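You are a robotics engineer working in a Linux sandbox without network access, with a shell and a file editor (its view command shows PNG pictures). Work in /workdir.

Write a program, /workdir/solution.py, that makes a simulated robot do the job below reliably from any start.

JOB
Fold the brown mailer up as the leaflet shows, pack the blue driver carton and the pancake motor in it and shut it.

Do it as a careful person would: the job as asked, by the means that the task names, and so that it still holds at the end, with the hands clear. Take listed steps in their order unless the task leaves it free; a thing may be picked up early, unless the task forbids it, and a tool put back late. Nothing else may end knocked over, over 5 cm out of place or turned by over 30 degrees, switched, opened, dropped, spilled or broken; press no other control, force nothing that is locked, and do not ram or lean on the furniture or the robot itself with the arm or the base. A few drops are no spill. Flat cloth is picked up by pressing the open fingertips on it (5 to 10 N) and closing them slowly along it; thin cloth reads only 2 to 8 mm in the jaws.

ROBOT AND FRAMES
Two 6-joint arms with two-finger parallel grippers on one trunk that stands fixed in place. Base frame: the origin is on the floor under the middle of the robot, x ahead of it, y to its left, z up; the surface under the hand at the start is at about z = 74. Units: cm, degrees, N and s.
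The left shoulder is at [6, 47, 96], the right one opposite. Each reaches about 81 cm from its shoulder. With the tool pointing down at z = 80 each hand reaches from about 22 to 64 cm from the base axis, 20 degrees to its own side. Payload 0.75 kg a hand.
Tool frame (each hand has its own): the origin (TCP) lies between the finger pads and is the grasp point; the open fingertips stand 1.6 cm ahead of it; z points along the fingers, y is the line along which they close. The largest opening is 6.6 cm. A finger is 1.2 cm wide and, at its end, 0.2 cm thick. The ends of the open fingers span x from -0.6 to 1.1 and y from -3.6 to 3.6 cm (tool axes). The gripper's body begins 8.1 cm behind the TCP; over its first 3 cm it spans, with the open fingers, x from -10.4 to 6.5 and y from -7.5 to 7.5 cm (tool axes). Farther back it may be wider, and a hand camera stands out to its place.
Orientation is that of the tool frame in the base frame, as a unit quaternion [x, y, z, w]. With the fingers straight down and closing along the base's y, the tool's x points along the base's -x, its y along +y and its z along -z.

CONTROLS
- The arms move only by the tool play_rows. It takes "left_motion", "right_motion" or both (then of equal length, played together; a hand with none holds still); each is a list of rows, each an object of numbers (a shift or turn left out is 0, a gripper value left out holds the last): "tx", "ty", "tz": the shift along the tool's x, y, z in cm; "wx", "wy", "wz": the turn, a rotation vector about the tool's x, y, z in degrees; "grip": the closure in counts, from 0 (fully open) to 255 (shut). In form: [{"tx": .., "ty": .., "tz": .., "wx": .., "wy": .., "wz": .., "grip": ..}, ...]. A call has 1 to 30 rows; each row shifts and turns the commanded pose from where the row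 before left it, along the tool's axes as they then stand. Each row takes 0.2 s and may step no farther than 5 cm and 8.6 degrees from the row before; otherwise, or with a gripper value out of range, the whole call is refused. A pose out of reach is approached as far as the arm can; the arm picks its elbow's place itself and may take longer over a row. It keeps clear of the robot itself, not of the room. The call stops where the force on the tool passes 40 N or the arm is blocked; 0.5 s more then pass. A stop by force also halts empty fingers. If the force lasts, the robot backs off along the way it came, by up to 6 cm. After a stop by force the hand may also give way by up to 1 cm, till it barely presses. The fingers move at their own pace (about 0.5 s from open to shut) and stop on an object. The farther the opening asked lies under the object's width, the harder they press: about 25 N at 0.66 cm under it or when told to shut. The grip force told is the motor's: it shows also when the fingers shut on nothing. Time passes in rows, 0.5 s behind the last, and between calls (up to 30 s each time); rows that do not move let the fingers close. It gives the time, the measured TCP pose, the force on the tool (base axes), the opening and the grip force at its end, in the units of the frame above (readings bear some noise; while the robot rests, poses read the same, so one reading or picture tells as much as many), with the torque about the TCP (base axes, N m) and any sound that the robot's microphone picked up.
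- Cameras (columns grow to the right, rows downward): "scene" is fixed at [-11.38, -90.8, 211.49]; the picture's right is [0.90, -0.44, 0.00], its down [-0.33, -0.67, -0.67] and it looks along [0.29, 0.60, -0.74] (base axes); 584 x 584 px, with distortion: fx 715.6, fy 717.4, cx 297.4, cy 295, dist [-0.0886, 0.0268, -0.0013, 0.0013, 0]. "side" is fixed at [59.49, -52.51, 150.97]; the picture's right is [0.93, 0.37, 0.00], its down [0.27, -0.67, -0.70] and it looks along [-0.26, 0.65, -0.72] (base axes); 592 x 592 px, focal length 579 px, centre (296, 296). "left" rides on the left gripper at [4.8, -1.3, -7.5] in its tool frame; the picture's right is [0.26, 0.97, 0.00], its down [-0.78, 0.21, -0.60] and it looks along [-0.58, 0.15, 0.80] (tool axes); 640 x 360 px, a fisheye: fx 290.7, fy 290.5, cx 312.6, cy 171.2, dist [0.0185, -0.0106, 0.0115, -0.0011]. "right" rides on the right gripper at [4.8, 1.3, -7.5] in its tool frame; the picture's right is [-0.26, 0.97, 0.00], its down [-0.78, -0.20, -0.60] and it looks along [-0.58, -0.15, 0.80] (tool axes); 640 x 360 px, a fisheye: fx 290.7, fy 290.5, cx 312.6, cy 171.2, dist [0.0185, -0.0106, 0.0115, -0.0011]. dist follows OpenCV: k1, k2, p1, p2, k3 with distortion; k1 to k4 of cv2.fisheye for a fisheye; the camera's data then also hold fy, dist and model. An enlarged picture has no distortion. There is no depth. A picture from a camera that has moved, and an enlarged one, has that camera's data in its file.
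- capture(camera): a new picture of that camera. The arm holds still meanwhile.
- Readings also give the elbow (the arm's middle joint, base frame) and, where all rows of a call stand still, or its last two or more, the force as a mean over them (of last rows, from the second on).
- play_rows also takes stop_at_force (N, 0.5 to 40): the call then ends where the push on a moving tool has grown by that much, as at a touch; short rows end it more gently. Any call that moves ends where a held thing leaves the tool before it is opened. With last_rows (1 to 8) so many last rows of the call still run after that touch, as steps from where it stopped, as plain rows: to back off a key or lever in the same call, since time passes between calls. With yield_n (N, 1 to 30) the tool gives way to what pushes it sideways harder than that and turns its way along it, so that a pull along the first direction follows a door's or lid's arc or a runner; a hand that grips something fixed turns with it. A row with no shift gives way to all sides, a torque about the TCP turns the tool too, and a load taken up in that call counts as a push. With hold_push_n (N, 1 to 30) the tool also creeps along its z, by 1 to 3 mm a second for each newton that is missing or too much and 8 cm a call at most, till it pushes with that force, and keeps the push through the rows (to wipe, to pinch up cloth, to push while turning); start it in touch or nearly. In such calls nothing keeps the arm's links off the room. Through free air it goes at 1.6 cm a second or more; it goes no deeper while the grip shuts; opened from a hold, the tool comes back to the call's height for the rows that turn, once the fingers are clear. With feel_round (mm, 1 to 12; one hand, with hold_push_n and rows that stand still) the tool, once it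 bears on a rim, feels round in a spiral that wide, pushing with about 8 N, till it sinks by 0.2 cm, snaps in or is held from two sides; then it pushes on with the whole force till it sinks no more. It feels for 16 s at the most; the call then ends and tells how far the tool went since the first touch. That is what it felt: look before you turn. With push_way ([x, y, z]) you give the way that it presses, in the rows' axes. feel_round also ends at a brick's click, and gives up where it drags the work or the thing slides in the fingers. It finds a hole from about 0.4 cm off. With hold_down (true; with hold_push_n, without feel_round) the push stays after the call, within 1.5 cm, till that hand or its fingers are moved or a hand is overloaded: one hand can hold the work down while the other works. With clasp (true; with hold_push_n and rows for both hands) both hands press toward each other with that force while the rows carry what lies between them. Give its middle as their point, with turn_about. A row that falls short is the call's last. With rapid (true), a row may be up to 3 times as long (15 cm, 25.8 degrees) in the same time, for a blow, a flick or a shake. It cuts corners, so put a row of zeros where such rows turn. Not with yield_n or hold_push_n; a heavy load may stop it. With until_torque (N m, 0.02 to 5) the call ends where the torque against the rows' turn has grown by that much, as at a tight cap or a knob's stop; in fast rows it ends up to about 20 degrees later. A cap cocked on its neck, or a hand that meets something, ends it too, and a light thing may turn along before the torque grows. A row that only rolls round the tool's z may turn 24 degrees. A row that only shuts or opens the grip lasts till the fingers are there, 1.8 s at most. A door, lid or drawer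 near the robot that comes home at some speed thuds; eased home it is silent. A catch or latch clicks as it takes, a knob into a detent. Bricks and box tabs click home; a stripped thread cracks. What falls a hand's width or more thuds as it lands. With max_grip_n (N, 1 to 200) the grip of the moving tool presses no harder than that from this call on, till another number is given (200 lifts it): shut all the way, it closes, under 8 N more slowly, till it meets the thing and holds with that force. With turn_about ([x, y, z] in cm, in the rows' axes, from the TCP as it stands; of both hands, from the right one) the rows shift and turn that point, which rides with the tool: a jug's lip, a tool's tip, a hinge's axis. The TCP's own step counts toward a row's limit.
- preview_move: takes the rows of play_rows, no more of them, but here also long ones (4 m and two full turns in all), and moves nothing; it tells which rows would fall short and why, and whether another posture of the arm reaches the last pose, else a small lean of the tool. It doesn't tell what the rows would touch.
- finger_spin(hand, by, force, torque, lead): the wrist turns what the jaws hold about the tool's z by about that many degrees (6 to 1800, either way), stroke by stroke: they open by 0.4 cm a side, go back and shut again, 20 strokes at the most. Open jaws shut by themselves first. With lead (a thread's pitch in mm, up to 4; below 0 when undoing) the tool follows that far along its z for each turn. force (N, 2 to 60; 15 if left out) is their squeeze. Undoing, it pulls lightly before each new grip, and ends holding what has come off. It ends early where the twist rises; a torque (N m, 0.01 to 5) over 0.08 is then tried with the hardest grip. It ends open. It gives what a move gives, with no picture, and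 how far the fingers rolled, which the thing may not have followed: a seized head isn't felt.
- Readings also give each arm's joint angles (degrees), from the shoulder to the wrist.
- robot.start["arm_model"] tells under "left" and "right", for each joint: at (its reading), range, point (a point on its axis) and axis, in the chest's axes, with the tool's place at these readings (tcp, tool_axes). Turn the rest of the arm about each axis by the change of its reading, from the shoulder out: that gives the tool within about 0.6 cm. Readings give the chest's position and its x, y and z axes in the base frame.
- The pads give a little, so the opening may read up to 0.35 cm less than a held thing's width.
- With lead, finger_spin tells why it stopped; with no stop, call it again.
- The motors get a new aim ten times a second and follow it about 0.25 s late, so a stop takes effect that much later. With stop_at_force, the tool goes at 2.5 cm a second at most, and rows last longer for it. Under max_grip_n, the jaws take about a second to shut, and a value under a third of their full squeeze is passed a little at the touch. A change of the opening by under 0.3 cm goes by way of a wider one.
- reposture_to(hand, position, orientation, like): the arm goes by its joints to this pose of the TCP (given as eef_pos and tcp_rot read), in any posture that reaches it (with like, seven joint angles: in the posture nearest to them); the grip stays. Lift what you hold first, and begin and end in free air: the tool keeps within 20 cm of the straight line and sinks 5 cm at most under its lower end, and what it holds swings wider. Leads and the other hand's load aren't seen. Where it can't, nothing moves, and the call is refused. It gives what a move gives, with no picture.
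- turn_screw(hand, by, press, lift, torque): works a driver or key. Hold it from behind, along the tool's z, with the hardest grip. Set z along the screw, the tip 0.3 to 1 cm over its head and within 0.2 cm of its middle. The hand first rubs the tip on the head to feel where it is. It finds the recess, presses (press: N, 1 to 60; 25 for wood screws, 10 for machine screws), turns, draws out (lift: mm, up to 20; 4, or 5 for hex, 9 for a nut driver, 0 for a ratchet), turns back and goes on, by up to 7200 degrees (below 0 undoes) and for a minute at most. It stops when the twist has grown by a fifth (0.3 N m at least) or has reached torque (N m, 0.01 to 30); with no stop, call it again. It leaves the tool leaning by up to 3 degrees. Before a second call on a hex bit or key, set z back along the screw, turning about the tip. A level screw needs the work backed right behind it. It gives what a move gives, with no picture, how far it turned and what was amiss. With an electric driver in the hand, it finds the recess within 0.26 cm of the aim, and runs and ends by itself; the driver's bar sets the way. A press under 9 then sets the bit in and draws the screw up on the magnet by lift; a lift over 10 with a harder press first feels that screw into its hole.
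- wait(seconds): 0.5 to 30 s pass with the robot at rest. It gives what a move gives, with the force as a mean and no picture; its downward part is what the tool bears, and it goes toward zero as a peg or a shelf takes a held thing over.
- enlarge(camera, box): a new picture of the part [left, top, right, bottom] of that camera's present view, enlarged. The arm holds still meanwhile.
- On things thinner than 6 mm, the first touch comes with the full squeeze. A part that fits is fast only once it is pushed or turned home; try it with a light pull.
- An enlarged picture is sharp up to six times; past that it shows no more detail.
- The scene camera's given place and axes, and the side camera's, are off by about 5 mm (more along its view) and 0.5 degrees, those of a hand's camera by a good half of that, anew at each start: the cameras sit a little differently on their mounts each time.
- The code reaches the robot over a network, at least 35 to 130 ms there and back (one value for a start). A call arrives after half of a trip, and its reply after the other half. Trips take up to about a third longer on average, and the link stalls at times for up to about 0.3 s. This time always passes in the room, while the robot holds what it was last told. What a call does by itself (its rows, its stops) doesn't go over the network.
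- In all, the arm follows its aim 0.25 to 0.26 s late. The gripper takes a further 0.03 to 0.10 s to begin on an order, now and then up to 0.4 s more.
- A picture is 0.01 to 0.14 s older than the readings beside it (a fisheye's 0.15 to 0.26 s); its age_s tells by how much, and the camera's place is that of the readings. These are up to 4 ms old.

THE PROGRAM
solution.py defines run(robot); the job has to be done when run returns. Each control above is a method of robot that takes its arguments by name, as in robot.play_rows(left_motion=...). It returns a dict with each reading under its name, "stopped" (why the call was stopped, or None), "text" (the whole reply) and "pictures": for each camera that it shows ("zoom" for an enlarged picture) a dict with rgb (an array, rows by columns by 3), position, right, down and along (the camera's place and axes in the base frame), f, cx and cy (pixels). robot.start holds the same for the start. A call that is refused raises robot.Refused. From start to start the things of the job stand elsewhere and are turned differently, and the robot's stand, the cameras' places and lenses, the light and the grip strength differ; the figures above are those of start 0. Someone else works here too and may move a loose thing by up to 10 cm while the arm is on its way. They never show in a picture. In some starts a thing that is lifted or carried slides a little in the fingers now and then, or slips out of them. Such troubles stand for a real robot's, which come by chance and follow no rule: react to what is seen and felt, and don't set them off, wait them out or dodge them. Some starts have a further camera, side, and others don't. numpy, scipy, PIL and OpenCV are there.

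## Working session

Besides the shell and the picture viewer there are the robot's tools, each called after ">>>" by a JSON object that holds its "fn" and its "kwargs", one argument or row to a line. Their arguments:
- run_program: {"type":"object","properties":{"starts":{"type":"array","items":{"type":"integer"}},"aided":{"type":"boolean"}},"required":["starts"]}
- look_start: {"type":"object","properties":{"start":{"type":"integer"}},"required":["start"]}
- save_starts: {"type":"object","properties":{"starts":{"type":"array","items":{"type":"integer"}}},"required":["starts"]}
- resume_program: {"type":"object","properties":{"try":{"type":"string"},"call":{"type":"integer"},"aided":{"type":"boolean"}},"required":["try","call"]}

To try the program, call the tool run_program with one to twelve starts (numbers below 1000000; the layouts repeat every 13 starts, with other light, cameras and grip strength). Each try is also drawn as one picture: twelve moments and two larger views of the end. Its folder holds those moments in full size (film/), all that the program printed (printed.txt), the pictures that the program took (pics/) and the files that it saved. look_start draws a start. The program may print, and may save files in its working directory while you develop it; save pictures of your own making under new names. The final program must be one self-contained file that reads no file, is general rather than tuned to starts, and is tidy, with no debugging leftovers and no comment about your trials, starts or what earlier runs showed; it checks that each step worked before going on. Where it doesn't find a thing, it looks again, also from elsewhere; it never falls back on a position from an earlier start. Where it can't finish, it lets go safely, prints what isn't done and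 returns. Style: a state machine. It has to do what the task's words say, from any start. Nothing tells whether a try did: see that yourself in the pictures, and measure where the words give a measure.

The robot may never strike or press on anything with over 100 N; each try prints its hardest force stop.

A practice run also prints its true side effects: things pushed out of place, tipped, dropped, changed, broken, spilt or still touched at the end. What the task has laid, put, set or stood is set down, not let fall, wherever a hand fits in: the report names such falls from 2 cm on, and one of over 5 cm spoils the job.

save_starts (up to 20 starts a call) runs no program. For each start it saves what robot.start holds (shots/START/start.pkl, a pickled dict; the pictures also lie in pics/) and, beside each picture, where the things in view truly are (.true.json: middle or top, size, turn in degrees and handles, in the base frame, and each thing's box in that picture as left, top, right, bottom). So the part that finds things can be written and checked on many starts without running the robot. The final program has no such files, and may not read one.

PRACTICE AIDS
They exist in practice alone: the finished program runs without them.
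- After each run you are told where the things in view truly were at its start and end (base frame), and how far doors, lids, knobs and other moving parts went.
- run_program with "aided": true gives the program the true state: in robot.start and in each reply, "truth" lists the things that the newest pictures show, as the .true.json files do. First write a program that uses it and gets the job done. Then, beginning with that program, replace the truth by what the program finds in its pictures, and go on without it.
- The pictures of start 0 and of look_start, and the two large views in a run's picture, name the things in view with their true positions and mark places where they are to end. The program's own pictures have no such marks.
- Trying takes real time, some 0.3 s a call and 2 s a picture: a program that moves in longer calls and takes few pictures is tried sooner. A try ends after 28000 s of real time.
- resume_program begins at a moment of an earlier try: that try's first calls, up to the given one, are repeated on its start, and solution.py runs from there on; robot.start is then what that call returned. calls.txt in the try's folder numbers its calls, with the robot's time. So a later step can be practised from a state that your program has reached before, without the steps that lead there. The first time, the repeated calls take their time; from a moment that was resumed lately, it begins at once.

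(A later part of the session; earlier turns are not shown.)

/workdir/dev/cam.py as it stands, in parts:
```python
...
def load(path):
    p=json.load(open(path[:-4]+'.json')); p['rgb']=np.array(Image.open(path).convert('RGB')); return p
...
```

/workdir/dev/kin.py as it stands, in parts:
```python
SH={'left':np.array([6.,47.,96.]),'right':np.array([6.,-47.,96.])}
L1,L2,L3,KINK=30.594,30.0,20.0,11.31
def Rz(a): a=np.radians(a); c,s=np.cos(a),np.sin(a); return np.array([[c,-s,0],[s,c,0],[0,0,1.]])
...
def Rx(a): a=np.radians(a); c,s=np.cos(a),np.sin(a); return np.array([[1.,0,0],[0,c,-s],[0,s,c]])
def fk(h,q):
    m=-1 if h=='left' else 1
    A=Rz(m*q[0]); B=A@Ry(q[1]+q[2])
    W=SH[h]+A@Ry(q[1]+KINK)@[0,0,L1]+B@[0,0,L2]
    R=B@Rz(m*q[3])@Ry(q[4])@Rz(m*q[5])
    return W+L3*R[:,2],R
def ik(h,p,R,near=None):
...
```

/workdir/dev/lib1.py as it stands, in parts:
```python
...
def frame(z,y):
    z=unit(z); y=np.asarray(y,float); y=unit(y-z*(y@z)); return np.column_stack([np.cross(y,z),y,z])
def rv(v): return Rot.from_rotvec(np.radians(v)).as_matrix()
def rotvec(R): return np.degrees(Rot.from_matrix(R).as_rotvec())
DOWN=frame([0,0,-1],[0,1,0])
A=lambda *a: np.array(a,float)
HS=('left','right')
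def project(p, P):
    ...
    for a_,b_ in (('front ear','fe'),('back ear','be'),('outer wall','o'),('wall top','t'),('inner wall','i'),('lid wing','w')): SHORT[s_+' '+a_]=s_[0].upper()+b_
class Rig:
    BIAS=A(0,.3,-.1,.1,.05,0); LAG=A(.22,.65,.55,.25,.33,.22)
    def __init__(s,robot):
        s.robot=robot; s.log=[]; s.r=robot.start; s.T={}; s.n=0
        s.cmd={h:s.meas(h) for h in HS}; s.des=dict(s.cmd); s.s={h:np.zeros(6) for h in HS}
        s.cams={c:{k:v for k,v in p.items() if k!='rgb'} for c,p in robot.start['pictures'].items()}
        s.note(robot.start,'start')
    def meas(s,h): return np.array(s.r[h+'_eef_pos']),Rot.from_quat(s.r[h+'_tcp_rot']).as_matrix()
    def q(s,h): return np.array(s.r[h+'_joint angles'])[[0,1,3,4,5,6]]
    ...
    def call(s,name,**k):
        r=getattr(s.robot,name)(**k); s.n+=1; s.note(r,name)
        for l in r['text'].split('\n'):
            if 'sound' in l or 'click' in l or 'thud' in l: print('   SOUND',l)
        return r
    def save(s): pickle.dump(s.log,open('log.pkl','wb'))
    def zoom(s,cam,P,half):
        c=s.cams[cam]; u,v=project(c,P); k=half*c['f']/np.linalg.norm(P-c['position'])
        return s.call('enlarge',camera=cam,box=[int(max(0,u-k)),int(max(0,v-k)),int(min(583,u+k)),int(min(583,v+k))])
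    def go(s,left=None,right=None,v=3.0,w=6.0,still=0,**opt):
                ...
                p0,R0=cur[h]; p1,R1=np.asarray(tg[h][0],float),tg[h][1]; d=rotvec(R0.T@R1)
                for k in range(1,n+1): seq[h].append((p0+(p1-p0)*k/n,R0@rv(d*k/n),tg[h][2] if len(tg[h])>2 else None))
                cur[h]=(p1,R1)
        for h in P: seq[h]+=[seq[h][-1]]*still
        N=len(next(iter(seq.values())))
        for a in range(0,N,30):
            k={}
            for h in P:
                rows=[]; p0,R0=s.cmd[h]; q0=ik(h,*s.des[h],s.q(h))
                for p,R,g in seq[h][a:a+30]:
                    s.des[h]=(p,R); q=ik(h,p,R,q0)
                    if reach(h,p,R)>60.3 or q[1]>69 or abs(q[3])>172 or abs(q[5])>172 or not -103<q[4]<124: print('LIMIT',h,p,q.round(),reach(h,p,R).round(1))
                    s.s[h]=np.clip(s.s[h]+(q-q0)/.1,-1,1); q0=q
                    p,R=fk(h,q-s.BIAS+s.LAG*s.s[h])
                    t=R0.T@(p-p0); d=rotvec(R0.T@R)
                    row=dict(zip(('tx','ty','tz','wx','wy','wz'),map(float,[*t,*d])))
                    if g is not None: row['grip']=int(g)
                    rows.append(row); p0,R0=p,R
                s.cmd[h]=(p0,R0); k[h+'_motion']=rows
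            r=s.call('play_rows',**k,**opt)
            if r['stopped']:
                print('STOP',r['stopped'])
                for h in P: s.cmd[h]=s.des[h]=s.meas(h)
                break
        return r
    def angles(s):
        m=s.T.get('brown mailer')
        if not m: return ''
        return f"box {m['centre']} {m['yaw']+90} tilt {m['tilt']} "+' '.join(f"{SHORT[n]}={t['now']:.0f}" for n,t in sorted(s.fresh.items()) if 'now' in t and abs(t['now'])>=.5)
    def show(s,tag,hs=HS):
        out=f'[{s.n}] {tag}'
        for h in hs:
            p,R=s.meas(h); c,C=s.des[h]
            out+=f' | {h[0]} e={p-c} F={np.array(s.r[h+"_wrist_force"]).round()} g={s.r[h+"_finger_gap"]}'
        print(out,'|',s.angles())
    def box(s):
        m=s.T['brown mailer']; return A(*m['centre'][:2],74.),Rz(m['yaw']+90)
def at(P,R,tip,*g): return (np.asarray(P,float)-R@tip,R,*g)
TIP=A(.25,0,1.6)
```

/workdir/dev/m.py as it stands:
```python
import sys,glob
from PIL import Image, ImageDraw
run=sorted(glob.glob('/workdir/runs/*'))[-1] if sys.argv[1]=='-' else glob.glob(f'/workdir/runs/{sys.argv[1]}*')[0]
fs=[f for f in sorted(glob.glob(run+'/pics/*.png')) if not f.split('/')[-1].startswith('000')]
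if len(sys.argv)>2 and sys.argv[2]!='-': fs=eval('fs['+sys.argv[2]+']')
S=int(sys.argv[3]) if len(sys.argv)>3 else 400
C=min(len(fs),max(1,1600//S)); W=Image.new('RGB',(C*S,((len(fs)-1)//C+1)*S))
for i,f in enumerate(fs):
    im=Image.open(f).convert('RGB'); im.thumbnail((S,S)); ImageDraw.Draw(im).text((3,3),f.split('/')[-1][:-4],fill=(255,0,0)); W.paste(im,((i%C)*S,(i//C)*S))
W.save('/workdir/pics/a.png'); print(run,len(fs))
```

View /workdir/pics/a.png

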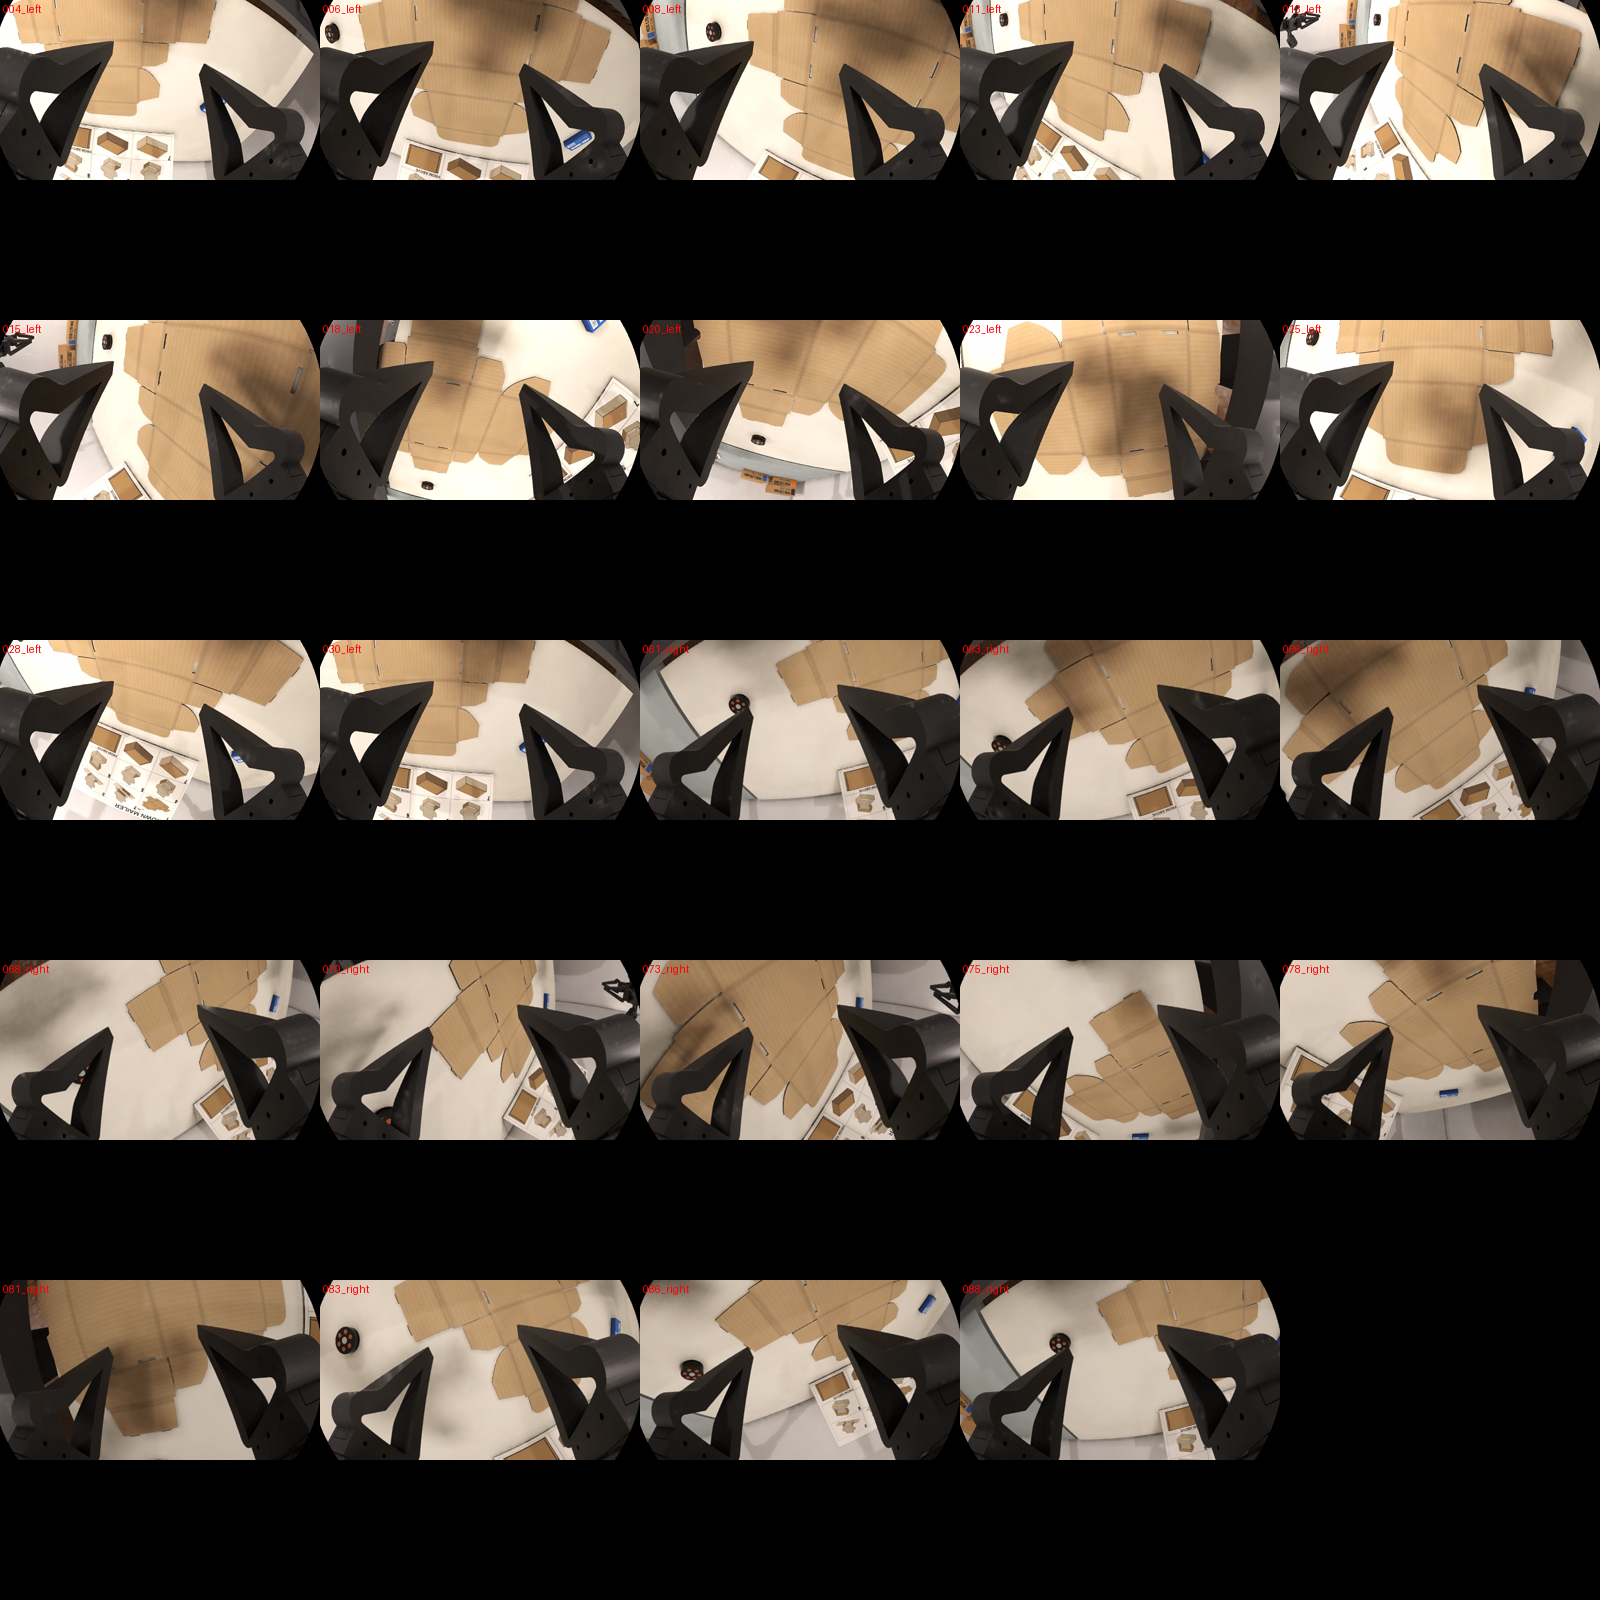

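```bash
cd /workdir; cat > dev/model.py <<'E'
TABLE=74.0; CARD=0.3
def _panels():
    P={}
    def add(n,parent,piv,axis,out,hinges): P[n]=dict(parent=parent,piv=A(*piv,0),axis=A(*axis,0),out=np.array(out,float),hinges=hinges)
    add('floor',None,(0,0),(0,0),[(-5.9,-9.83),(5.9,-9.83),(5.9,9.83),(-5.9,9.83)],(0,1,2,3))
    add('F','floor',(-5.9,0),(0,1),[(-5.9,-9.48),(-5.9,9.48),(-12.19,9.48),(-12.19,1.05),(-11.45,.74),(-11.14,0),(-11.45,-.74),(-12.19,-1.05),(-12.19,-9.48)],(0,1,8))
    add('B','floor',(5.9,0),(0,-1),[(5.9,-9.48),(12.23,-9.48),(12.23,9.48),(5.9,9.48)],(0,1,2,3))
    add('lid','B',(12.23,0),(0,-1),[(12.23,-8.72),(23.65,-8.72),(23.65,8.72),(12.23,8.72)],(0,1,2,3))
    add('tuck','lid',(23.65,0),(0,-1),[(23.65,-8.27),(27.4,-8.27),(28.4,-8.0),(29.1,-7.3),(29.38,-6.3),(29.38,6.3),(29.1,7.3),(28.4,8.0),(27.4,8.27),(23.65,8.27)],(9,))
    for S,m in (('L',1),('R',-1)):
        side=lambda pts:[(u,m*v) for u,v in pts]
        ear=[(6.23,9.48),(12.03,9.48),(11.82,12.55),(10.4,15.08),(6.65,15.08),(6.23,14.62)]
        add(S+'fe','F',(-9,m*9.48),(m,0),side([(-u,v) for u,v in ear]),(0,))
        add(S+'be','B',(9,m*9.48),(m,0),side(ear),(0,))
        add(S+'o','floor',(0,m*9.83),(m,0),side([(-6.05,9.83),(6.05,9.83),(6.05,16.14),(-6.05,16.14)]),(0,2))
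        add(S+'t',S+'o',(0,m*16.14),(m,0),side([(-5.68,16.14),(5.68,16.14),(5.68,16.82),(-5.68,16.82)]),(0,2))
        add(S+'i',S+'t',(0,m*16.82),(m,0),side([(-5.68,16.82),(5.68,16.82),(5.35,23.0),(4.28,23.0),(4.1,23.33),(2.2,23.33),(2.03,23.0),(-2.03,23.0),(-2.2,23.33),(-4.1,23.33),(-4.28,23.0),(-5.35,23.0)]),(0,))
        add(S+'w','lid',(18,m*8.72),(m,0),side([(12.48,8.72),(23.07,8.72),(21.15,14.15),(17.35,14.15),(15.4,12.9),(13.8,11.5),(12.8,10.05)]),(0,))
    return P
PANELS=_panels(); HINGES=[n for n in PANELS if n!='floor']
def chain(n): return [] if n=='floor' else chain(PANELS[n]['parent'])+[n]
class Mailer:
    def __init__(s,x,y,yaw,ang=None):
        s.pose=A(x,y,yaw); s.ang={n:0. for n in HINGES}; s.ang.update(ang or {})
    def copy(s): return Mailer(*s.pose,s.ang)
    def frames(s):
        F={'floor':(Rz(s.pose[2]),A(s.pose[0],s.pose[1],TABLE+CARD/2))}
        for n in HINGES:
            p=PANELS[n]; R,t=F[p['parent']]; Q=rv(p['axis']*s.ang[n]); F[n]=(R@Q,t+R@(p['piv']-Q@p['piv']))
        return F
def inside(poly,q):
    x,y=q[:,0,None],q[:,1,None]; a,b=poly,np.roll(poly,-1,0)
    c=((a[:,1]>y)!=(b[:,1]>y))&(x<(b[:,0]-a[:,0])*(y-a[:,1])/(b[:,1]-a[:,1]+1e-12)+a[:,0])
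    return c.sum(1)%2==1
def rim(n,step):
    p=PANELS[n]; o=p['out']; pts=[]
    for i in range(len(o)):
        a,b=o[i],o[(i+1)%len(o)]; L=np.linalg.norm(b-a)
        if L<.8: continue
        t=(b-a)/L; nn=A(t[1],-t[0])
        if inside(o,((a+b)/2+.05*nn)[None])[0]: nn=-nn
        k=max(1,int((L-.4)/step))
        for f in (np.arange(k)+.5)/k: pts.append([*(a+t*(.2+f*(L-.4))),*t,*nn,i in p['hinges']])
    return np.array(pts) if pts else np.zeros((0,7))
RIMS={n:rim(n,.6) for n in PANELS}
def draw(pic,M,col=(0,255,0),img=None):
    img=pic['rgb'].copy() if img is None else img
    for n,(R,t) in M.frames().items():
        o=PANELS[n]['out']; o=np.vstack([o,o[:1]]); o=np.vstack([np.linspace(a,b,8) for a,b in zip(o[:-1],o[1:])])
        side=np.sign((pic['position']-t)@R[:,2])
        P=np.c_[o,np.full(len(o),side*CARD/2)]@R.T+t
        if ((P-pic['position'])@pic['along']).min()<-3: continue
        cv2.polylines(img,[(project(pic,P)*16).round().astype(np.int32)],False,col,1,cv2.LINE_AA,4)
    return img
def moved(pic,d,about):
    Q=rv(d[3:]); p=dict(pic); p['position']=about+d[:3]+Q@(pic['position']-about)
    for k in ('right','down','along'): p[k]=Q@pic[k]
    return p
E
cat > dev/t1.py <<'E'
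import sys; sys.path.insert(0,'/workdir/dev')
exec(open('/workdir/dev/lib1.py').read()+open('/workdir/dev/kin.py').read()+open('/workdir/dev/model.py').read())
from PIL import Image
def bil(im,q): return cv2.remap(im,q[...,0].astype(np.float32),q[...,1].astype(np.float32),cv2.INTER_LINEAR,borderValue=0)
def fitcam(pic,M,about):
    rgb=pic['rgb'].astype(np.float32); br=(rgb[...,0]-rgb[...,2])/(rgb[...,0]+rgb[...,2]+25)
    lum=rgb.mean(2); tb=np.median(br[(lum>np.percentile(lum,80))&(br<.17)])
    f=np.clip((br-tb-.03)/.14,0,1).astype(np.float32)
    dark=cv2.dilate(cv2.morphologyEx(((lum<75)&(f<.5)).astype(np.uint8),cv2.MORPH_OPEN,np.ones((7,7))),np.ones((7,7))).astype(np.float32)
    F=M.frames(); P=[];T=[];N=[]
    for n,(R,t) in F.items():
        r=RIMS[n]; r=r[r[:,6]==0]
        if not len(r): continue
        free=np.ones(len(r),bool)
        for k in PANELS: free&=~inside(PANELS[k]['out'],r[:,:2]+.5*r[:,4:6])
        r=r[free]; z=np.zeros((len(r),1))
        P.append(np.c_[r[:,:2],z+CARD/2]@R.T+t);T.append(np.c_[r[:,2:4],z]@R.T);N.append(np.c_[r[:,4:6],z]@R.T)
    P,T,N=map(np.vstack,(P,T,N)); d=np.zeros(6); H,W=f.shape
    for rad in (30,30,20,14,10,6,4,3,3):
        c=moved(pic,d,about); q=project(c,P); t=project(c,P+.05*T)-q; n=np.c_[t[:,1],-t[:,0]]; n/=np.linalg.norm(n,axis=1)[:,None]
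        n*=np.sign(((project(c,P+.05*N)-q)*n).sum(1))[:,None]
        k=np.arange(-rad-3,rad+3.1,.5); Q=q[:,None]+n[:,None]*k[None,:,None]; pr=bil(f,Q); dk=bil(dark,Q)
        g=np.array([pr[:,i-4:i].mean(1)-pr[:,i+1:i+5].mean(1) for i in range(6,len(k)-6)]).T*(dk[:,6:-6]<.5); kk=k[6:-6]
        j=(g*(1-.3*np.abs(kk)/rad)).argmax(1); gm=g[np.arange(len(j)),j]; wg=np.clip(g-.7*gm[:,None],0,None)*(np.abs(kk-kk[j][:,None])<2.5); e=(wg*kk).sum(1)/(wg.sum(1)+1e-9)
        ok=(gm>.35)&(q[:,0]>5)&(q[:,0]<W-5)&(q[:,1]>5)&(q[:,1]<H-5)
        if pic.get('model')=='fisheye': ok&=np.hypot(q[:,0]-pic['cx'],q[:,1]-pic['cy'])<305
        J=np.array([((project(moved(pic,d+.01*np.eye(6)[i],about),P)-q)*n).sum(1)/.01 for i in range(6)]).T[ok]; e=e[ok]; x=np.zeros(6); pw=np.diag(1/A(1,1,1,4,4,4)**2)
        for it in range(5):
            sg=max(.5,rad/5); w=1/(1+((e-J@x)/sg)**2)/sg**2
            Hs=J.T@(J*w[:,None])+pw; x=np.linalg.solve(Hs,J.T@(w*e)-pw@d)
        d=d+x
    return d,ok.sum(),np.median(np.abs(e-J@x)),np.sqrt(np.diag(np.linalg.inv(Hs)))
if __name__=='__main__':
  ims=[];ALL={}
  for run,Ms in (('005_start6',[(31.0,6.8,4.2),(31.25,6.5,4.2)]),('005_start7',[(30.1,9.2,10.2),(30.2,9.0,10.2)])):
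    out=pickle.load(open(f'/workdir/runs/{run}/cal.pkl','rb')); ALL[run]=out
    for o in out:
        if 'pic' not in o: continue
        M=Mailer(*Ms[o['h']!='left']); ab=o['meas'][0] if 'meas' in o else A(35,8,74)
        d,n,e,sd=fitcam(o['pic'],M,ab); o['d']=d;o['sd']=sd
        R=o['meas'][1] if 'meas' in o else np.eye(3)
        print(o['h'][:2],o.get('q',A(0)).round(),d,'tool',R.T@d[:3],(R.T@d[3:]).round(1),n,round(e,2),sd[:3].max().round(2))
        ims.append(draw(moved(o['pic'],d,ab),M)[:360,:640])
  pickle.dump(ALL,open('/workdir/dev/cal_all.pkl','wb'))
  Image.fromarray(np.vstack([np.hstack([ims[1],ims[7]]),np.hstack([ims[29],ims[41]])])).save('/workdir/pics/a.png')
E
python3 dev/t1.py
```

```text
le [ 51.   2. 109.  -0.  69.  51.] [-0.22 -0.08  0.47 -1.68  1.04  3.16] tool [ 0.22 -0.08 -0.47] [ 1.7  1.  -3.2] 110 0.17 0.07
le [ 56.  16. 106.   7.  50.  52.] [-0.21 -0.12  0.41 -1.51  1.38  3.56] tool [ 0.21 -0.18 -0.38] [ 1.5  0.8 -3.7] 114 0.14 0.04
le [ 57.  20. 104.  28.  33.  36.] [-0.04 -0.16  0.55 -1.34  2.04  3.34] tool [ 0.04 -0.41 -0.4 ] [ 1.3  0.1 -3.9] 107 0.15 0.05
le [ 27.  -5. 140.  44.  40.  -7.] [ 0.23  0.08  0.44 -1.    1.4   3.59] tool [-0.23 -0.15 -0.42] [ 1.  -0.6 -3.8] 114 0.16 0.05
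le [ 12.  13. 148.  88.  53. -66.] [0.38 0.36 0.09 0.46 1.85 2.81] tool [-0.38  0.13 -0.34] [-0.4 -1.2 -3.1] 131 0.18 0.03
le [ 38.  21. 131. 105.  42. -56.] [ 0.39  0.07  0.21 -0.26  2.37  2.5 ] tool [-0.39 -0.13 -0.18] [ 0.2 -0.7 -3.4] 85 0.1 0.12
le [ 39.   4. 118.  -0.  59. -40.] [ 0.01 -0.2   0.39 -1.66  0.35  3.45] tool [-0.2  -0.02 -0.39] [ 0.7 -1.6 -3.5] 115 0.16 0.05
le [ 43.  17. 110.  22.  41. -52.] [ 0.19 -0.23  0.34 -1.17  1.25  3.7 ] tool [-0.36  0.13 -0.24] [ 0.1 -1.1 -3.9] 108 0.16 0.05
le [ 49.  28.  91.  17.  47. 118.] [-0.22 -0.29  0.43 -1.54  1.51  3.23] tool [ 0.45  0.14 -0.31] [-0.1  1.6 -3.6] 92 0.24 0.04
le [29. 36. 72. 28. 86. 19.] [ 0.09 -0.02  0.29 -0.63  1.14  3.2 ] tool [ 0.03 -0.12 -0.28] [ 2.   0.  -2.8] 111 0.18 0.03
le [ 66.   1. 132. -38.  29. 101.] [-0.36  0.01  0.16 -2.62  2.36  3.02] tool [ 0.26 -0.03 -0.3 ] [ 0.8  1.5 -4.3] 124 0.19 0.05
le [ 51.   2. 109.  -0.  69.  51.] [-0.25 -0.06  0.47 -1.7   1.    3.27] tool [ 0.24 -0.06 -0.47] [ 1.7  1.  -3.3] 109 0.2 0.07
ri [60. 16. 90.  0. 74. 59.] [-0.96  0.25  1.17  3.93  3.44 -3.38] tool [ 0.96  0.26 -1.16] [-3.9  3.4  3.4] 107 0.2 0.07
ri [63. 30. 82.  5. 59. 61.] [-0.65  0.13  1.28  3.6   3.5  -4.03] tool [ 0.64  0.35 -1.25] [-3.6  2.7  4.6] 109 0.14 0.05
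ri [64. 34. 80. 20. 40. 51.] [ 0.04 -0.26  1.52  3.53  3.54 -4.33] tool [-0.05  0.54 -1.45] [-3.5  0.9  5.6] 141 0.19 0.05
ri [ 44.   4. 128.  42.  33.  10.] [ 0.36 -0.28  1.43  3.43  1.61 -5.75] tool [-0.36  0.48 -1.37] [-3.4 -1.5  5.8] 115 0.18 0.06
ri [ 34.  17. 140. 106.  45. -63.] [ 1.4  -1.07  0.76  1.2   0.81 -6.54] tool [-1.4   0.01 -1.31] [-1.2 -4.9  4.4] 120 0.16 0.04
ri [ 50.  28. 115. 108.  33. -46.] [ 1.29 -0.86  1.06  1.87  2.02 -6.52] tool [-1.3   0.37 -1.31] [-1.8 -4.2  5.4] 110 0.15 0.05
ri [ 50.  15. 102.   0.  63. -30.] [-0.53  0.12  1.03  4.55  2.57 -4.29] tool [-0.03  0.55 -1.03] [-3.3 -4.1  4.3] 147 0.19 0.04
ri [ 52.  29.  91.  17.  46. -38.] [ 0.09 -0.34  1.21  4.24  2.71 -4.59] tool [-0.11 -0.07 -1.25] [-1.7 -4.   5.2] 99 0.24 0.04
ri [ 56.  43.  64.  13.  56. 130.] [ 0.04  0.08  1.51  3.99  3.54 -3.53] tool [ 0.57  0.14 -1.39] [1.4 4.3 4.5] 73 0.19 0.06
ri [38. 50. 48. 30. 92. 32.] [ 0.2  -0.1   1.73  4.64  2.29 -3.43] tool [ 0.52  0.5  -1.59] [-5.9  1.   1.7] 114 0.17 0.03
ri [ 72.  16. 111. -34.  37. 100.] [-0.94 -0.36  0.44  3.47  3.93 -4.44] tool [ 0.63 -0.24 -0.87] [-0.9  2.7  6.3] 108 0.18 0.05
ri [59. 16. 90. -0. 74. 59.] [-0.85  0.22  1.11  3.9   3.06 -3.5 ] tool [ 0.85  0.22 -1.12] [-3.9  3.1  3.5] 106 0.21 0.08
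sc [0.] [ 0.52  0.6  -0.54  0.33 -0.06  0.07] tool [ 0.52  0.6  -0.54] [ 0.3 -0.1  0.1] 187 0.18 0.07
si [0.] [ 0.14 -0.14  0.31 -0.02  0.13 -0.12] tool [ 0.14 -0.14  0.31] [-0.   0.1 -0.1] 175 0.17 0.07
le [ 51.   2. 110.  -0.  69.  51.] [ 0.58  0.33  0.35  1.99 -0.21 -0.16] tool [-0.59  0.33 -0.35] [-2.  -0.2  0.2] 102 0.15 0.1
le [ 56.  15. 106.   6.  50.  52.] [ 0.34  0.21  0.2   1.89 -0.16 -0.68] tool [-0.34  0.17 -0.23] [-1.9 -0.   0.7] 125 0.15 0.04
le [ 57.  20. 105.  28.  33.  36.] [ 0.06  0.13  0.02  1.65  0.54 -1.3 ] tool [-0.06  0.1  -0.08] [-1.6  1.1  0.9] 98 0.15 0.07
le [ 27.  -6. 140.  44.  40.  -6.] [ 0.07 -0.09  0.17  1.17  1.39 -1.47] tool [-0.07 -0.16 -0.1 ] [-1.2  1.9  0.6] 119 0.22 0.04
le [ 12.  13. 148.  88.  53. -66.] [-0.05 -0.43  0.38 -0.32  1.12 -2.16] tool [ 0.04 -0.56  0.14] [0.3 2.4 0.3] 153 0.15 0.02
le [ 38.  21. 131. 105.  41. -56.] [-0.17 -0.33  0.31 -0.46  0.95 -2.32] tool [ 0.17 -0.45  0.09] [0.5 2.4 0.6] 82 0.15 0.11
le [ 39.   3. 118.  -1.  59. -41.] [ 0.27 -0.07  0.22  1.87 -0.07 -0.4 ] tool [-0.12  0.26 -0.22] [-0.4  1.8  0.4] 125 0.2 0.04
le [ 43.  17. 110.  21.  41. -52.] [ 0.03 -0.18  0.14  1.48  0.59 -0.99] tool [-0.22 -0.   -0.07] [0.6 1.6 0.8] 81 0.15 0.06
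le [ 49.  28.  91.  17.  47. 118.] [ 0.09  0.26 -0.05  1.78  0.59 -0.81] tool [-0.27 -0.04 -0.03] [-1.1 -1.6  0.6] 98 0.2 0.04
le [29. 36. 73. 28. 86. 19.] [ 0.29  0.12 -0.    2.32  0.83 -0.91] tool [-0.24  0.11 -0.16] [-2.3  1.1 -0.5] 98 0.17 0.04
le [ 66.   1. 132. -38.  29. 100.] [ 0.58  0.03  0.39  1.15 -0.5  -0.13] tool [-0.69 -0.07 -0.09] [-0.9 -0.5  0.7] 117 0.16 0.07
le [ 51.   2. 110.  -0.  69.  51.] [ 0.6   0.32  0.33  2.07 -0.26 -0.18] tool [-0.6   0.32 -0.33] [-2.1 -0.3  0.2] 101 0.2 0.1
ri [59. 16. 90.  0. 74. 59.] [ 0.19  0.26  0.2  -1.6  -1.79  0.78] tool [-0.19  0.26 -0.19] [ 1.6 -1.8 -0.8] 76 0.14 0.09
ri [63. 30. 82.  5. 59. 60.] [ 0.06  0.15 -0.05 -1.49 -1.9   0.97] tool [-0.06  0.14  0.08] [ 1.5 -1.7 -1.3] 99 0.15 0.04
ri [63. 34. 80. 20. 40. 52.] [-0.19  0.1  -0.21 -1.38 -1.93  1.05] tool [ 0.19 -0.02  0.23] [ 1.4 -1.1 -1.9] 126 0.2 0.04
ri [ 44.   4. 128.  42.  33.  11.] [-0.29 -0.07  0.02 -1.62 -1.27  1.55] tool [ 0.29 -0.05 -0.06] [ 1.6 -0.3 -2. ] 109 0.17 0.08
ri [ 34.  17. 140. 106.  45. -62.] [-0.89 -0.09 -0.03 -1.57 -0.23  2.28] tool [ 0.89 -0.08 -0.05] [ 1.6  1.7 -1.5] 124 0.17 0.04
ri [ 50.  28. 115. 108.  33. -46.] [-0.8  -0.25 -0.27 -1.54 -0.9   1.9 ] tool [ 0.8  -0.37 -0.06] [ 1.5  1.  -1.8] 123 0.16 0.04
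ri [ 50.  15. 102.  -0.  63. -30.] [-0.13 -0.08  0.24 -1.83 -1.46  1.21] tool [ 0.11  0.12 -0.24] [ 1.8  1.6 -1.2] 154 0.21 0.06
ri [ 52.  29.  91.  17.  46. -38.] [-0.29 -0.17 -0.15 -1.64 -1.53  1.31] tool [0.26 0.25 0.08] [ 1.3  1.4 -1.8] 99 0.16 0.03
ri [ 56.  43.  65.  13.  56. 130.] [ 0.25 -0.11 -0.22 -1.55 -1.84  0.78] tool [-0.22  0.21  0.17] [-1.2 -1.8 -1.4] 72 0.16 0.04
ri [38. 50. 48. 31. 91. 32.] [ 0.14  0.13 -0.11 -2.21 -0.93  0.36] tool [-0.19  0.09  0.08] [ 2.3 -0.8  0.3] 99 0.18 0.04
ri [ 72.  16. 111. -34.  36. 100.] [-0.19  0.39  0.1  -0.43 -1.71  2.08] tool [ 0.17  0.4  -0.08] [-0.6 -1.1 -2.4] 105 0.16 0.06
ri [59. 16. 90.  0. 74. 59.] [ 0.19  0.23  0.17 -1.54 -1.84  0.78] tool [-0.19  0.23 -0.17] [ 1.5 -1.8 -0.8] 72 0.17 0.09
sc [0.] [-0.2   0.26  0.28  0.12 -0.05 -0.46] tool [-0.2   0.26  0.28] [ 0.1 -0.  -0.5] 193 0.11 0.08
si [0.] [-0.24 -1.02  0.1  -0.1   0.09 -0.11] tool [-0.24 -1.02  0.1 ] [-0.1  0.1 -0.1] 183 0.15 0.21
```

View /workdir/pics/a.png

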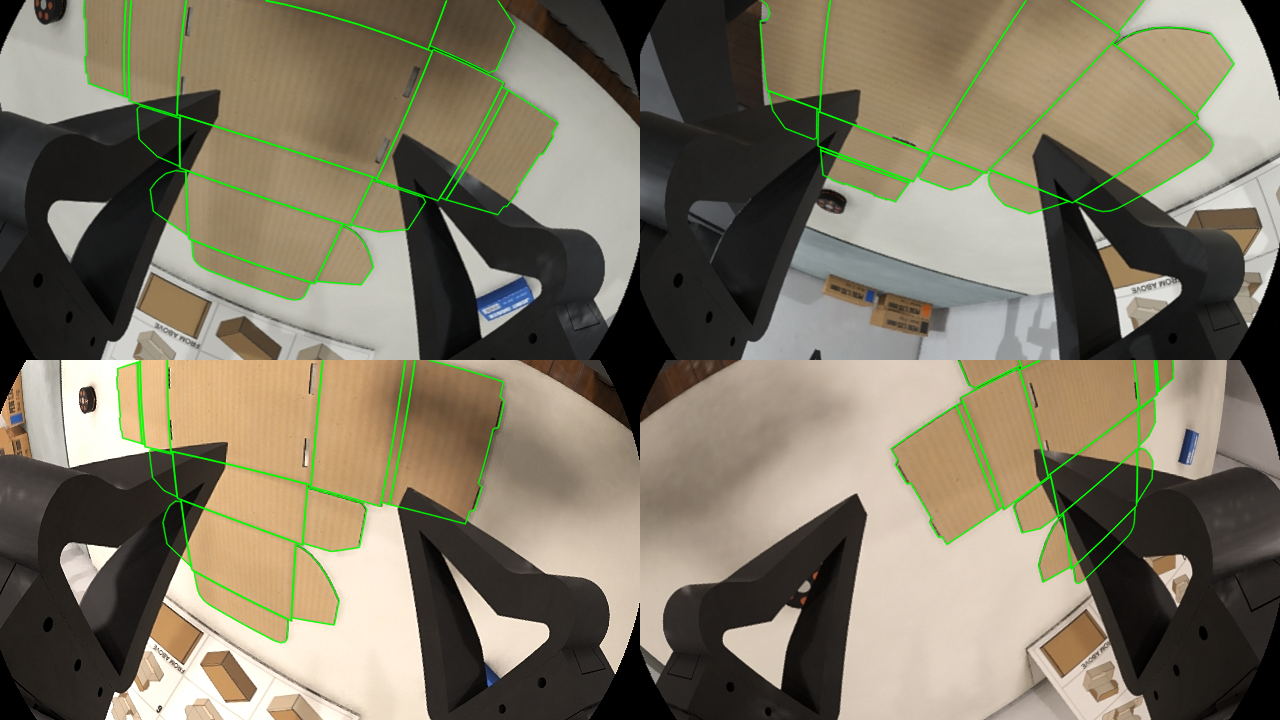

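```bash
cd /workdir; cat > dev/t2.py <<'E'
exec(open('/workdir/dev/lib1.py').read()+open('/workdir/dev/kin.py').read()+open('/workdir/dev/model.py').read())
from scipy.optimize import least_squares
ALL=pickle.load(open('/workdir/dev/cal_all.pkl','rb'))
def grav(h,q):
    def E(q):
        p,R=fk(h,q); W=p-20*R[:,2]; el=96+L1*np.cos(np.radians(q[1]+KINK))
        return (1.0*(W[2]+8*R[2,2])+.9*(W[2]+el)/2+.8*(el*.75))*9.81/100
    return np.array([-(E(q+.01*np.eye(6)[i])-E(q))/np.radians(.01) for i in range(6)])
for name,use in (('joints+cam',[]),('+sag',[12,13,14]),('+sag+base',[12,13,14,15,16,17,18,19,20]),('+sag+shift',[12,13,14,15,16,17])):
  print('=====',name)
  for run,out in ALL.items():
    for h in HS:
        O=[o for o in out if o['h']==h and 'd' in o]; Tc=[o for o in out if o['h']==h and 'touch' in o]
        for o in O+Tc: o['qq']=ik(h,*o['meas'],o['q']); o['g']=grav(h,o['qq'])
        idx=list(range(12))+use
        def true(x,o):
            p,R=fk(h,o['qq']+x[:6]+o['g']*A(0,x[12],x[13],x[14],x[14],0)); Q=rv(x[18:21]); return SH[h]+Q@(p-SH[h])+x[15:18],Q@R
        def res(y,raw=False):
            x=np.zeros(21); x[idx]=y; r=[]
            for o in O:
                p,R=true(x,o); p0,R0=o['meas']
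                pc=p+R@x[6:9]; Rc=R@rv(x[9:12])
                r.append(np.r_[pc-p0-o['d'][:3],rotvec(Rc@R0.T@rv(o['d'][3:]).T)])
            if raw: return np.array(r),x
            return np.r_[(np.array(r)/A(.07,.07,.07,.2,.2,.2)).ravel(),x[6:9]/.3,x[9:12]/.3,x[:6]/3,x[12:15]/1,x[15:18]/1,x[18:]/1]
        r,x=res(least_squares(res,np.zeros(len(idx))).x,True)
        tz=[(lambda p,R:(p+R@TIP)[2])(*true(x,o)) for o in Tc]
        print(run,h,'q',x[:6],'cam',x[6:12],'\n    ext',x[12:],'rms',np.sqrt((r**2).mean(0)),'\n    touch z',np.array(tz))
E
python3 dev/t2.py
```

```text
===== joints+cam
005_start6 left q [-0.09 -0.35  0.08  1.44 -0.56  2.63] cam [ 0.05  0.2  -0.16  0.05  0.33 -0.03] 
    ext [0. 0. 0. 0. 0. 0. 0. 0. 0.] rms [0.04 0.11 0.11 0.25 0.19 0.16] 
    touch z [74.44 74.42 74.44 74.47 74.54 74.53 74.42]
005_start6 right q [-1.21 -0.93  0.69  5.03 -0.99  0.71] cam [ 0.32 -0.1  -0.62 -0.34 -0.25  0.01] 
    ext [0. 0. 0. 0. 0. 0. 0. 0. 0.] rms [0.1  0.16 0.13 0.28 0.25 0.15] 
    touch z [74.55 74.56 74.57 74.57 74.7  74.41 74.52]
005_start7 left q [ 0.36  0.51 -0.89 -1.64  1.51  0.91] cam [-0.29 -0.01 -0.18 -0.24  0.32 -0.01] 
    ext [0. 0. 0. 0. 0. 0. 0. 0. 0.] rms [0.07 0.11 0.05 0.22 0.24 0.14] 
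    touch z [74.29 74.3  74.3  74.36 74.41 74.33 74.29]
005_start7 right q [ 0.61  0.47 -0.02 -2.3  -0.24  0.36] cam [ 0.05  0.31 -0.41  0.13 -0.1   0.  ] 
    ext [0. 0. 0. 0. 0. 0. 0. 0. 0.] rms [0.05 0.07 0.12 0.21 0.21 0.15] 
    touch z [73.9  74.26 74.3  74.26 74.33 73.79 73.9 ]
===== +sag
005_start6 left q [-0.14 -1.14  0.38  1.5  -0.51  2.61] cam [ 0.07  0.19 -0.06  0.04  0.42 -0.03] 
    ext [ 0.09 -0.07  0.43  0.    0.    0.    0.    0.    0.  ] rms [0.05 0.11 0.07 0.22 0.19 0.18] 
    touch z [74.47 74.36 74.35 74.46 74.56 74.48 74.5 ]
005_start6 right q [-1.22 -1.87  0.52  5.   -1.17  0.76] cam [ 0.34 -0.1  -0.54 -0.31 -0.1   0.01] 
    ext [0.08 0.09 0.35 0.   0.   0.   0.   0.   0.  ] rms [0.09 0.15 0.08 0.28 0.18 0.13] 
    touch z [74.69 74.59 74.59 74.7  74.84 74.47 74.73]
005_start7 left q [ 0.33  0.67 -0.57 -1.58  1.59  0.83] cam [-0.31  0.   -0.17 -0.28  0.27 -0.01] 
    ext [-0.02 -0.11 -0.1   0.    0.    0.    0.    0.    0.  ] rms [0.06 0.11 0.04 0.24 0.21 0.14] 
    touch z [74.27 74.32 74.33 74.36 74.39 74.36 74.25]
005_start7 right q [ 0.62  0.54 -0.23 -2.32 -0.28  0.39] cam [ 0.05  0.31 -0.42  0.11 -0.09  0.  ] 
    ext [-0.01  0.06  0.01  0.    0.    0.    0.    0.    0.  ] rms [0.05 0.07 0.12 0.2  0.2  0.14] 
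    touch z [73.9  74.27 74.31 74.27 74.34 73.8  73.91]
===== +sag+base
005_start6 left q [-0.25 -0.6  -0.35  1.31 -0.55  2.44] cam [ 0.03  0.18  0.13 -0.02  0.19 -0.02] 
    ext [ 0.02 -0.03  0.26 -0.28  0.21  0.4   0.19  0.78  0.03] rms [0.04 0.05 0.06 0.14 0.11 0.18] 
    touch z [74.59 74.57 74.59 74.62 74.62 74.55 74.63]
005_start6 right q [-1.36 -0.35 -0.8   4.71 -1.    0.6 ] cam [ 0.29 -0.02 -0.53  0.04 -0.18  0.01] 
    ext [ 0.02  0.1   0.34 -0.59 -0.4   0.    0.41  0.42 -0.15] rms [0.05 0.06 0.06 0.11 0.12 0.11] 
    touch z [74.46 74.47 74.52 74.54 74.56 74.17 74.49]
005_start7 left q [ 0.65 -0.37 -0.05 -1.62  1.31  1.1 ] cam [-0.2   0.   -0.2  -0.18  0.05 -0.01] 
    ext [ 0.02  0.02  0.08  0.62 -0.17  0.09  0.07  0.29 -0.07] rms [0.04 0.05 0.04 0.08 0.1  0.07] 
    touch z [74.42 74.42 74.42 74.47 74.52 74.41 74.43]
005_start7 right q [ 0.51 -0.37  0.68 -2.05 -0.32  0.29] cam [ 0.04  0.24 -0.38 -0.17  0.09  0.  ] 
    ext [ 0.03 -0.02 -0.21  0.08  0.3   0.06 -0.5  -0.4   0.06] rms [0.03 0.04 0.07 0.16 0.11 0.09] 
    touch z [74.07 74.34 74.35 74.36 74.54 74.05 74.07]
===== +sag+shift
005_start6 left q [-0.12 -0.09 -0.07  1.55 -0.53  2.57] cam [ 0.03  0.17  0.21  0.04  0.38 -0.03] 
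    ext [ 0.04 -0.13  0.43 -0.24  0.35  0.4   0.    0.    0.  ] rms [0.06 0.07 0.06 0.19 0.18 0.19] 
    touch z [74.62 74.55 74.55 74.61 74.65 74.66 74.65]
005_start6 right q [-1.33 -0.74 -0.06  5.01 -0.83  0.77] cam [ 0.28 -0.01 -0.49 -0.08 -0.04  0.01] 
    ext [ 0.05 -0.12  0.19 -0.46 -0.52 -0.04  0.    0.    0.  ] rms [0.07 0.09 0.05 0.18 0.17 0.16] 
    touch z [74.45 74.41 74.45 74.5  74.59 74.29 74.46]
005_start7 left q [ 0.79 -0.16  0.05 -1.52  1.31  1.14] cam [-0.2   0.   -0.16 -0.15  0.12 -0.01] 
    ext [ 0.02 -0.02  0.14  0.63 -0.11  0.1   0.    0.    0.  ] rms [0.04 0.05 0.03 0.11 0.11 0.07] 
    touch z [74.43 74.42 74.41 74.47 74.53 74.46 74.45]
005_start7 right q [ 0.38  0.04 -0.07 -2.39 -0.5   0.17] cam [ 0.07  0.23 -0.48 -0.03 -0.04  0.  ] 
    ext [ 0.    0.22 -0.01 -0.02  0.45  0.03  0.    0.    0.  ] rms [0.05 0.05 0.11 0.17 0.13 0.09] 
    touch z [74.03 74.35 74.37 74.36 74.48 73.88 74.06]
```

```bash
cd /workdir; cat > dev/t3.py <<'E'
exec(open('/workdir/dev/t2.py').read().split("for name,use")[0])
CAL={}
for run,out in ALL.items():
    for h in HS:
        O=[o for o in out if o['h']==h and 'd' in o]; Tc=[o for o in out if o['h']==h and 'touch' in o]
        for o in O+Tc: o['qq']=ik(h,*o['meas'],o['q']); o['g']=grav(h,o['qq'])
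        def true(x,o):
            p,R=fk(h,o['qq']+x[:6]+o['g']*A(0,x[12],x[13],x[14],x[14],0)); Q=rv(x[18:21]); return SH[h]+Q@(p-SH[h])+x[15:18],Q@R
        def low(p,R): return min((p+R@A(a,b,1.6))[2] for a in(-.6,.6) for b in(-.2,.2))
        zt=[74.3]*7 if h=='left' else [74.3,74.3,74.3,74.3,74.3,74,74] if run[-1]=='6' else [74,74.3,74.3,74.3,74.3,74,74]
        if h=='right' and run[-1]=='6': zt[6]=None
        def res(x,raw=False):
            r=[]
            for o in O:
                p,R=true(x,o); p0,R0=o['meas']
                pc=p+R@x[6:9]; Rc=R@rv(x[9:12])
                r.append(np.r_[pc-p0-o['d'][:3],rotvec(Rc@R0.T@rv(o['d'][3:]).T)])
            t=np.array([low(*true(x,o))-z for o,z in zip(Tc,zt) if z])
            if raw: return np.array(r),t
            return np.r_[(np.array(r)/A(.05,.05,.05,.12,.12,.12)).ravel(),t/.05,x[6:9]/.3,x[9:12]/.3,x[:6]/3,x[12:15]/.2,x[15:18]/.5,x[18:]/.5]
        x=least_squares(res,np.zeros(21)).x; r,t=res(x,True); print(run,h,x,'\n',np.sqrt((r**2).mean(0)),t); CAL[(int(run[-1]),h)]=x.round(3).tolist()
open('/workdir/dev/calfix.py','w').write('CALFIX='+repr(CAL)+'\n')
E
python3 dev/t3.py
python3 - <<'E'
s=open('/workdir/dev/lib1.py').read()
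s=s.replace("""    def __init__(s,robot):
        s.robot=robot;""","""    def __init__(s,robot,start=None):
        s.cal={h:np.array(CALFIX[(start,h)]) if start else np.zeros(21) for h in HS}
        s.robot=robot;""")
s=s.replace("s.cmd={h:s.meas(h) for h in HS}; s.des=dict(s.cmd)","s.cmd={h:s.read(h) for h in HS}; s.des={h:s.meas(h) for h in HS}")
s=s.replace("    def meas(s,h): return np.array","""    def off(s,h,q):
        x=s.cal[h]; return x[:6]+grav(h,q)*A(0,x[12],x[13],x[14],x[14],0)
    def meas(s,h):
        q=ik(h,*s.read(h),s.q(h)); x=s.cal[h]; p,R=fk(h,q+s.off(h,q)); Q=rv(x[18:21]); return SH[h]+Q@(p-SH[h])+x[15:18],Q@R
    def inv(s,h,p,R,near):
        x=s.cal[h]; Q=rv(x[18:21]); q=ik(h,SH[h]+Q.T@(p-x[15:18]-SH[h]),Q.T@R,near); return q-s.off(h,q)
    def read(s,h): return np.array""")
s=s.replace("q0=ik(h,*s.des[h],s.q(h))","q0=s.inv(h,*s.des[h],s.q(h))").replace("q=ik(h,p,R,q0)","q=s.inv(h,p,R,q0)")
s=s.replace("for h in P: s.cmd[h]=s.des[h]=s.meas(h)","for h in P: s.cmd[h]=s.read(h); s.des[h]=s.meas(h)")
s=s.replace("class Rig:","""def grav(h,q):
    def E(q):
        p,R=fk(h,q); W=p-20*R[:,2]; el=96+L1*np.cos(np.radians(q[1]+KINK))
        return (1.0*(W[2]+8*R[2,2])+.9*(W[2]+el)/2+.8*(el*.75))*9.81/100
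    e=E(q); return np.array([-(E(q+.01*np.eye(6)[i])-e)/np.radians(.01) for i in range(6)])
_out=open('out.txt','w')
def print(*a): _out.write(' '.join(map(str,a))+'\\n'); _out.flush()
class Rig:""")
s=s.replace("    def angles(s):","""    def look(s,tag,cam='scene',hs=HS):
        s.call('capture',camera=cam); s.show(tag,hs)
    def angles(s):""")
open('/workdir/dev/lib1.py','w').write(s)
E
cat > dev/b.sh <<'E'
#!/bin/bash
cd /workdir; cat dev/lib1.py dev/kin.py dev/model.py dev/calfix.py "$@" > solution.py
E
cat > dev/o.sh <<'E'
#!/bin/bash
cd /workdir; d=$(ls -d runs/* | tail -1); cat $d/out.txt; tail -5 $d/printed.txt; python3 dev/m.py - "${1:--}" ${2:-400}; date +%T
E
chmod +x dev/o.sh
cat > dev/e2.py <<'E'
def run(robot):
    g=Rig(robot,7); c,B=g.box(); W=lambda *p: c+B@A(*p)
    Rr=B@Rx(25)@DOWN
    for k,(al,dz) in enumerate([(35,.05)]):
        a=np.radians(al)
        Rl=B@frame([0,-np.cos(a),-np.sin(a)],[0,1,0]); tip=A(0,3.5,1.6)
        g.go(left=at(W(0,26,8),Rl,tip,0),right=at(W(0,-6,6),Rr,TIP,255)); g.show('above')
        g.go(left=at(W(0,25.5,1),Rl,tip,0),right=at(W(0,-6,1),Rr,TIP,255)); g.show('near')
        g.go(left=at(W(0,25,dz),Rl,tip,0),right=at(W(0,-6,-.3),Rr,TIP,255),v=.5); g.look('down','left')
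        for v in (23.5,22.8,22.3):
            g.go(left=at(W(0,v,dz),Rl,tip,0),v=.3); g.look(f'in {v}','left')
        for v,z in ((22.2,.4),(22,.8),(21,1.5),(19,2)):
            g.go(left=at(W(0,v,z),Rl,tip,0),v=.3); g.look(f'up {v}','left')
        g.zoom('scene',W(0,20,2),10)
    g.save()
E
dev/b.sh dev/e2.py
```

```text
005_start6 left [-0.26 -0.9  -0.24  1.31 -0.48  2.46  0.04  0.16 -0.06 -0.07  0.18 -0.03  0.04 -0.05  0.05 -0.24  0.15  0.14  0.25  0.81  0.01] 
 [0.03 0.07 0.06 0.17 0.13 0.18] [ 0.07  0.04 -0.   -0.01  0.   -0.03  0.12]
005_start6 right [-1.46 -0.5  -0.79  4.72 -0.98  0.6   0.29 -0.01 -0.63  0.06 -0.2  -0.    0.02  0.1   0.16 -0.57 -0.37 -0.1   0.31  0.49 -0.04] 
 [0.04 0.07 0.06 0.11 0.12 0.12] [ 0.02  0.02  0.01  0.02  0.03 -0.01]
005_start7 left [ 0.72 -0.49 -0.01 -1.62  1.36  1.11 -0.2  -0.   -0.26 -0.2   0.04 -0.02  0.02  0.01 -0.01  0.63 -0.17 -0.01  0.12  0.33 -0.02] 
 [0.04 0.05 0.04 0.07 0.1  0.07] [ 0.03  0.04 -0.01 -0.01  0.   -0.03  0.05]
005_start7 right [ 0.54 -0.28  0.6  -2.09 -0.33  0.3   0.04  0.24 -0.41 -0.15  0.1   0.01  0.03  0.01 -0.13  0.08  0.32  0.01 -0.4  -0.41  0.02] 
 [0.03 0.04 0.07 0.15 0.11 0.09] [ 0.03  0.01 -0.01 -0.06  0.07 -0.02  0.03]
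```

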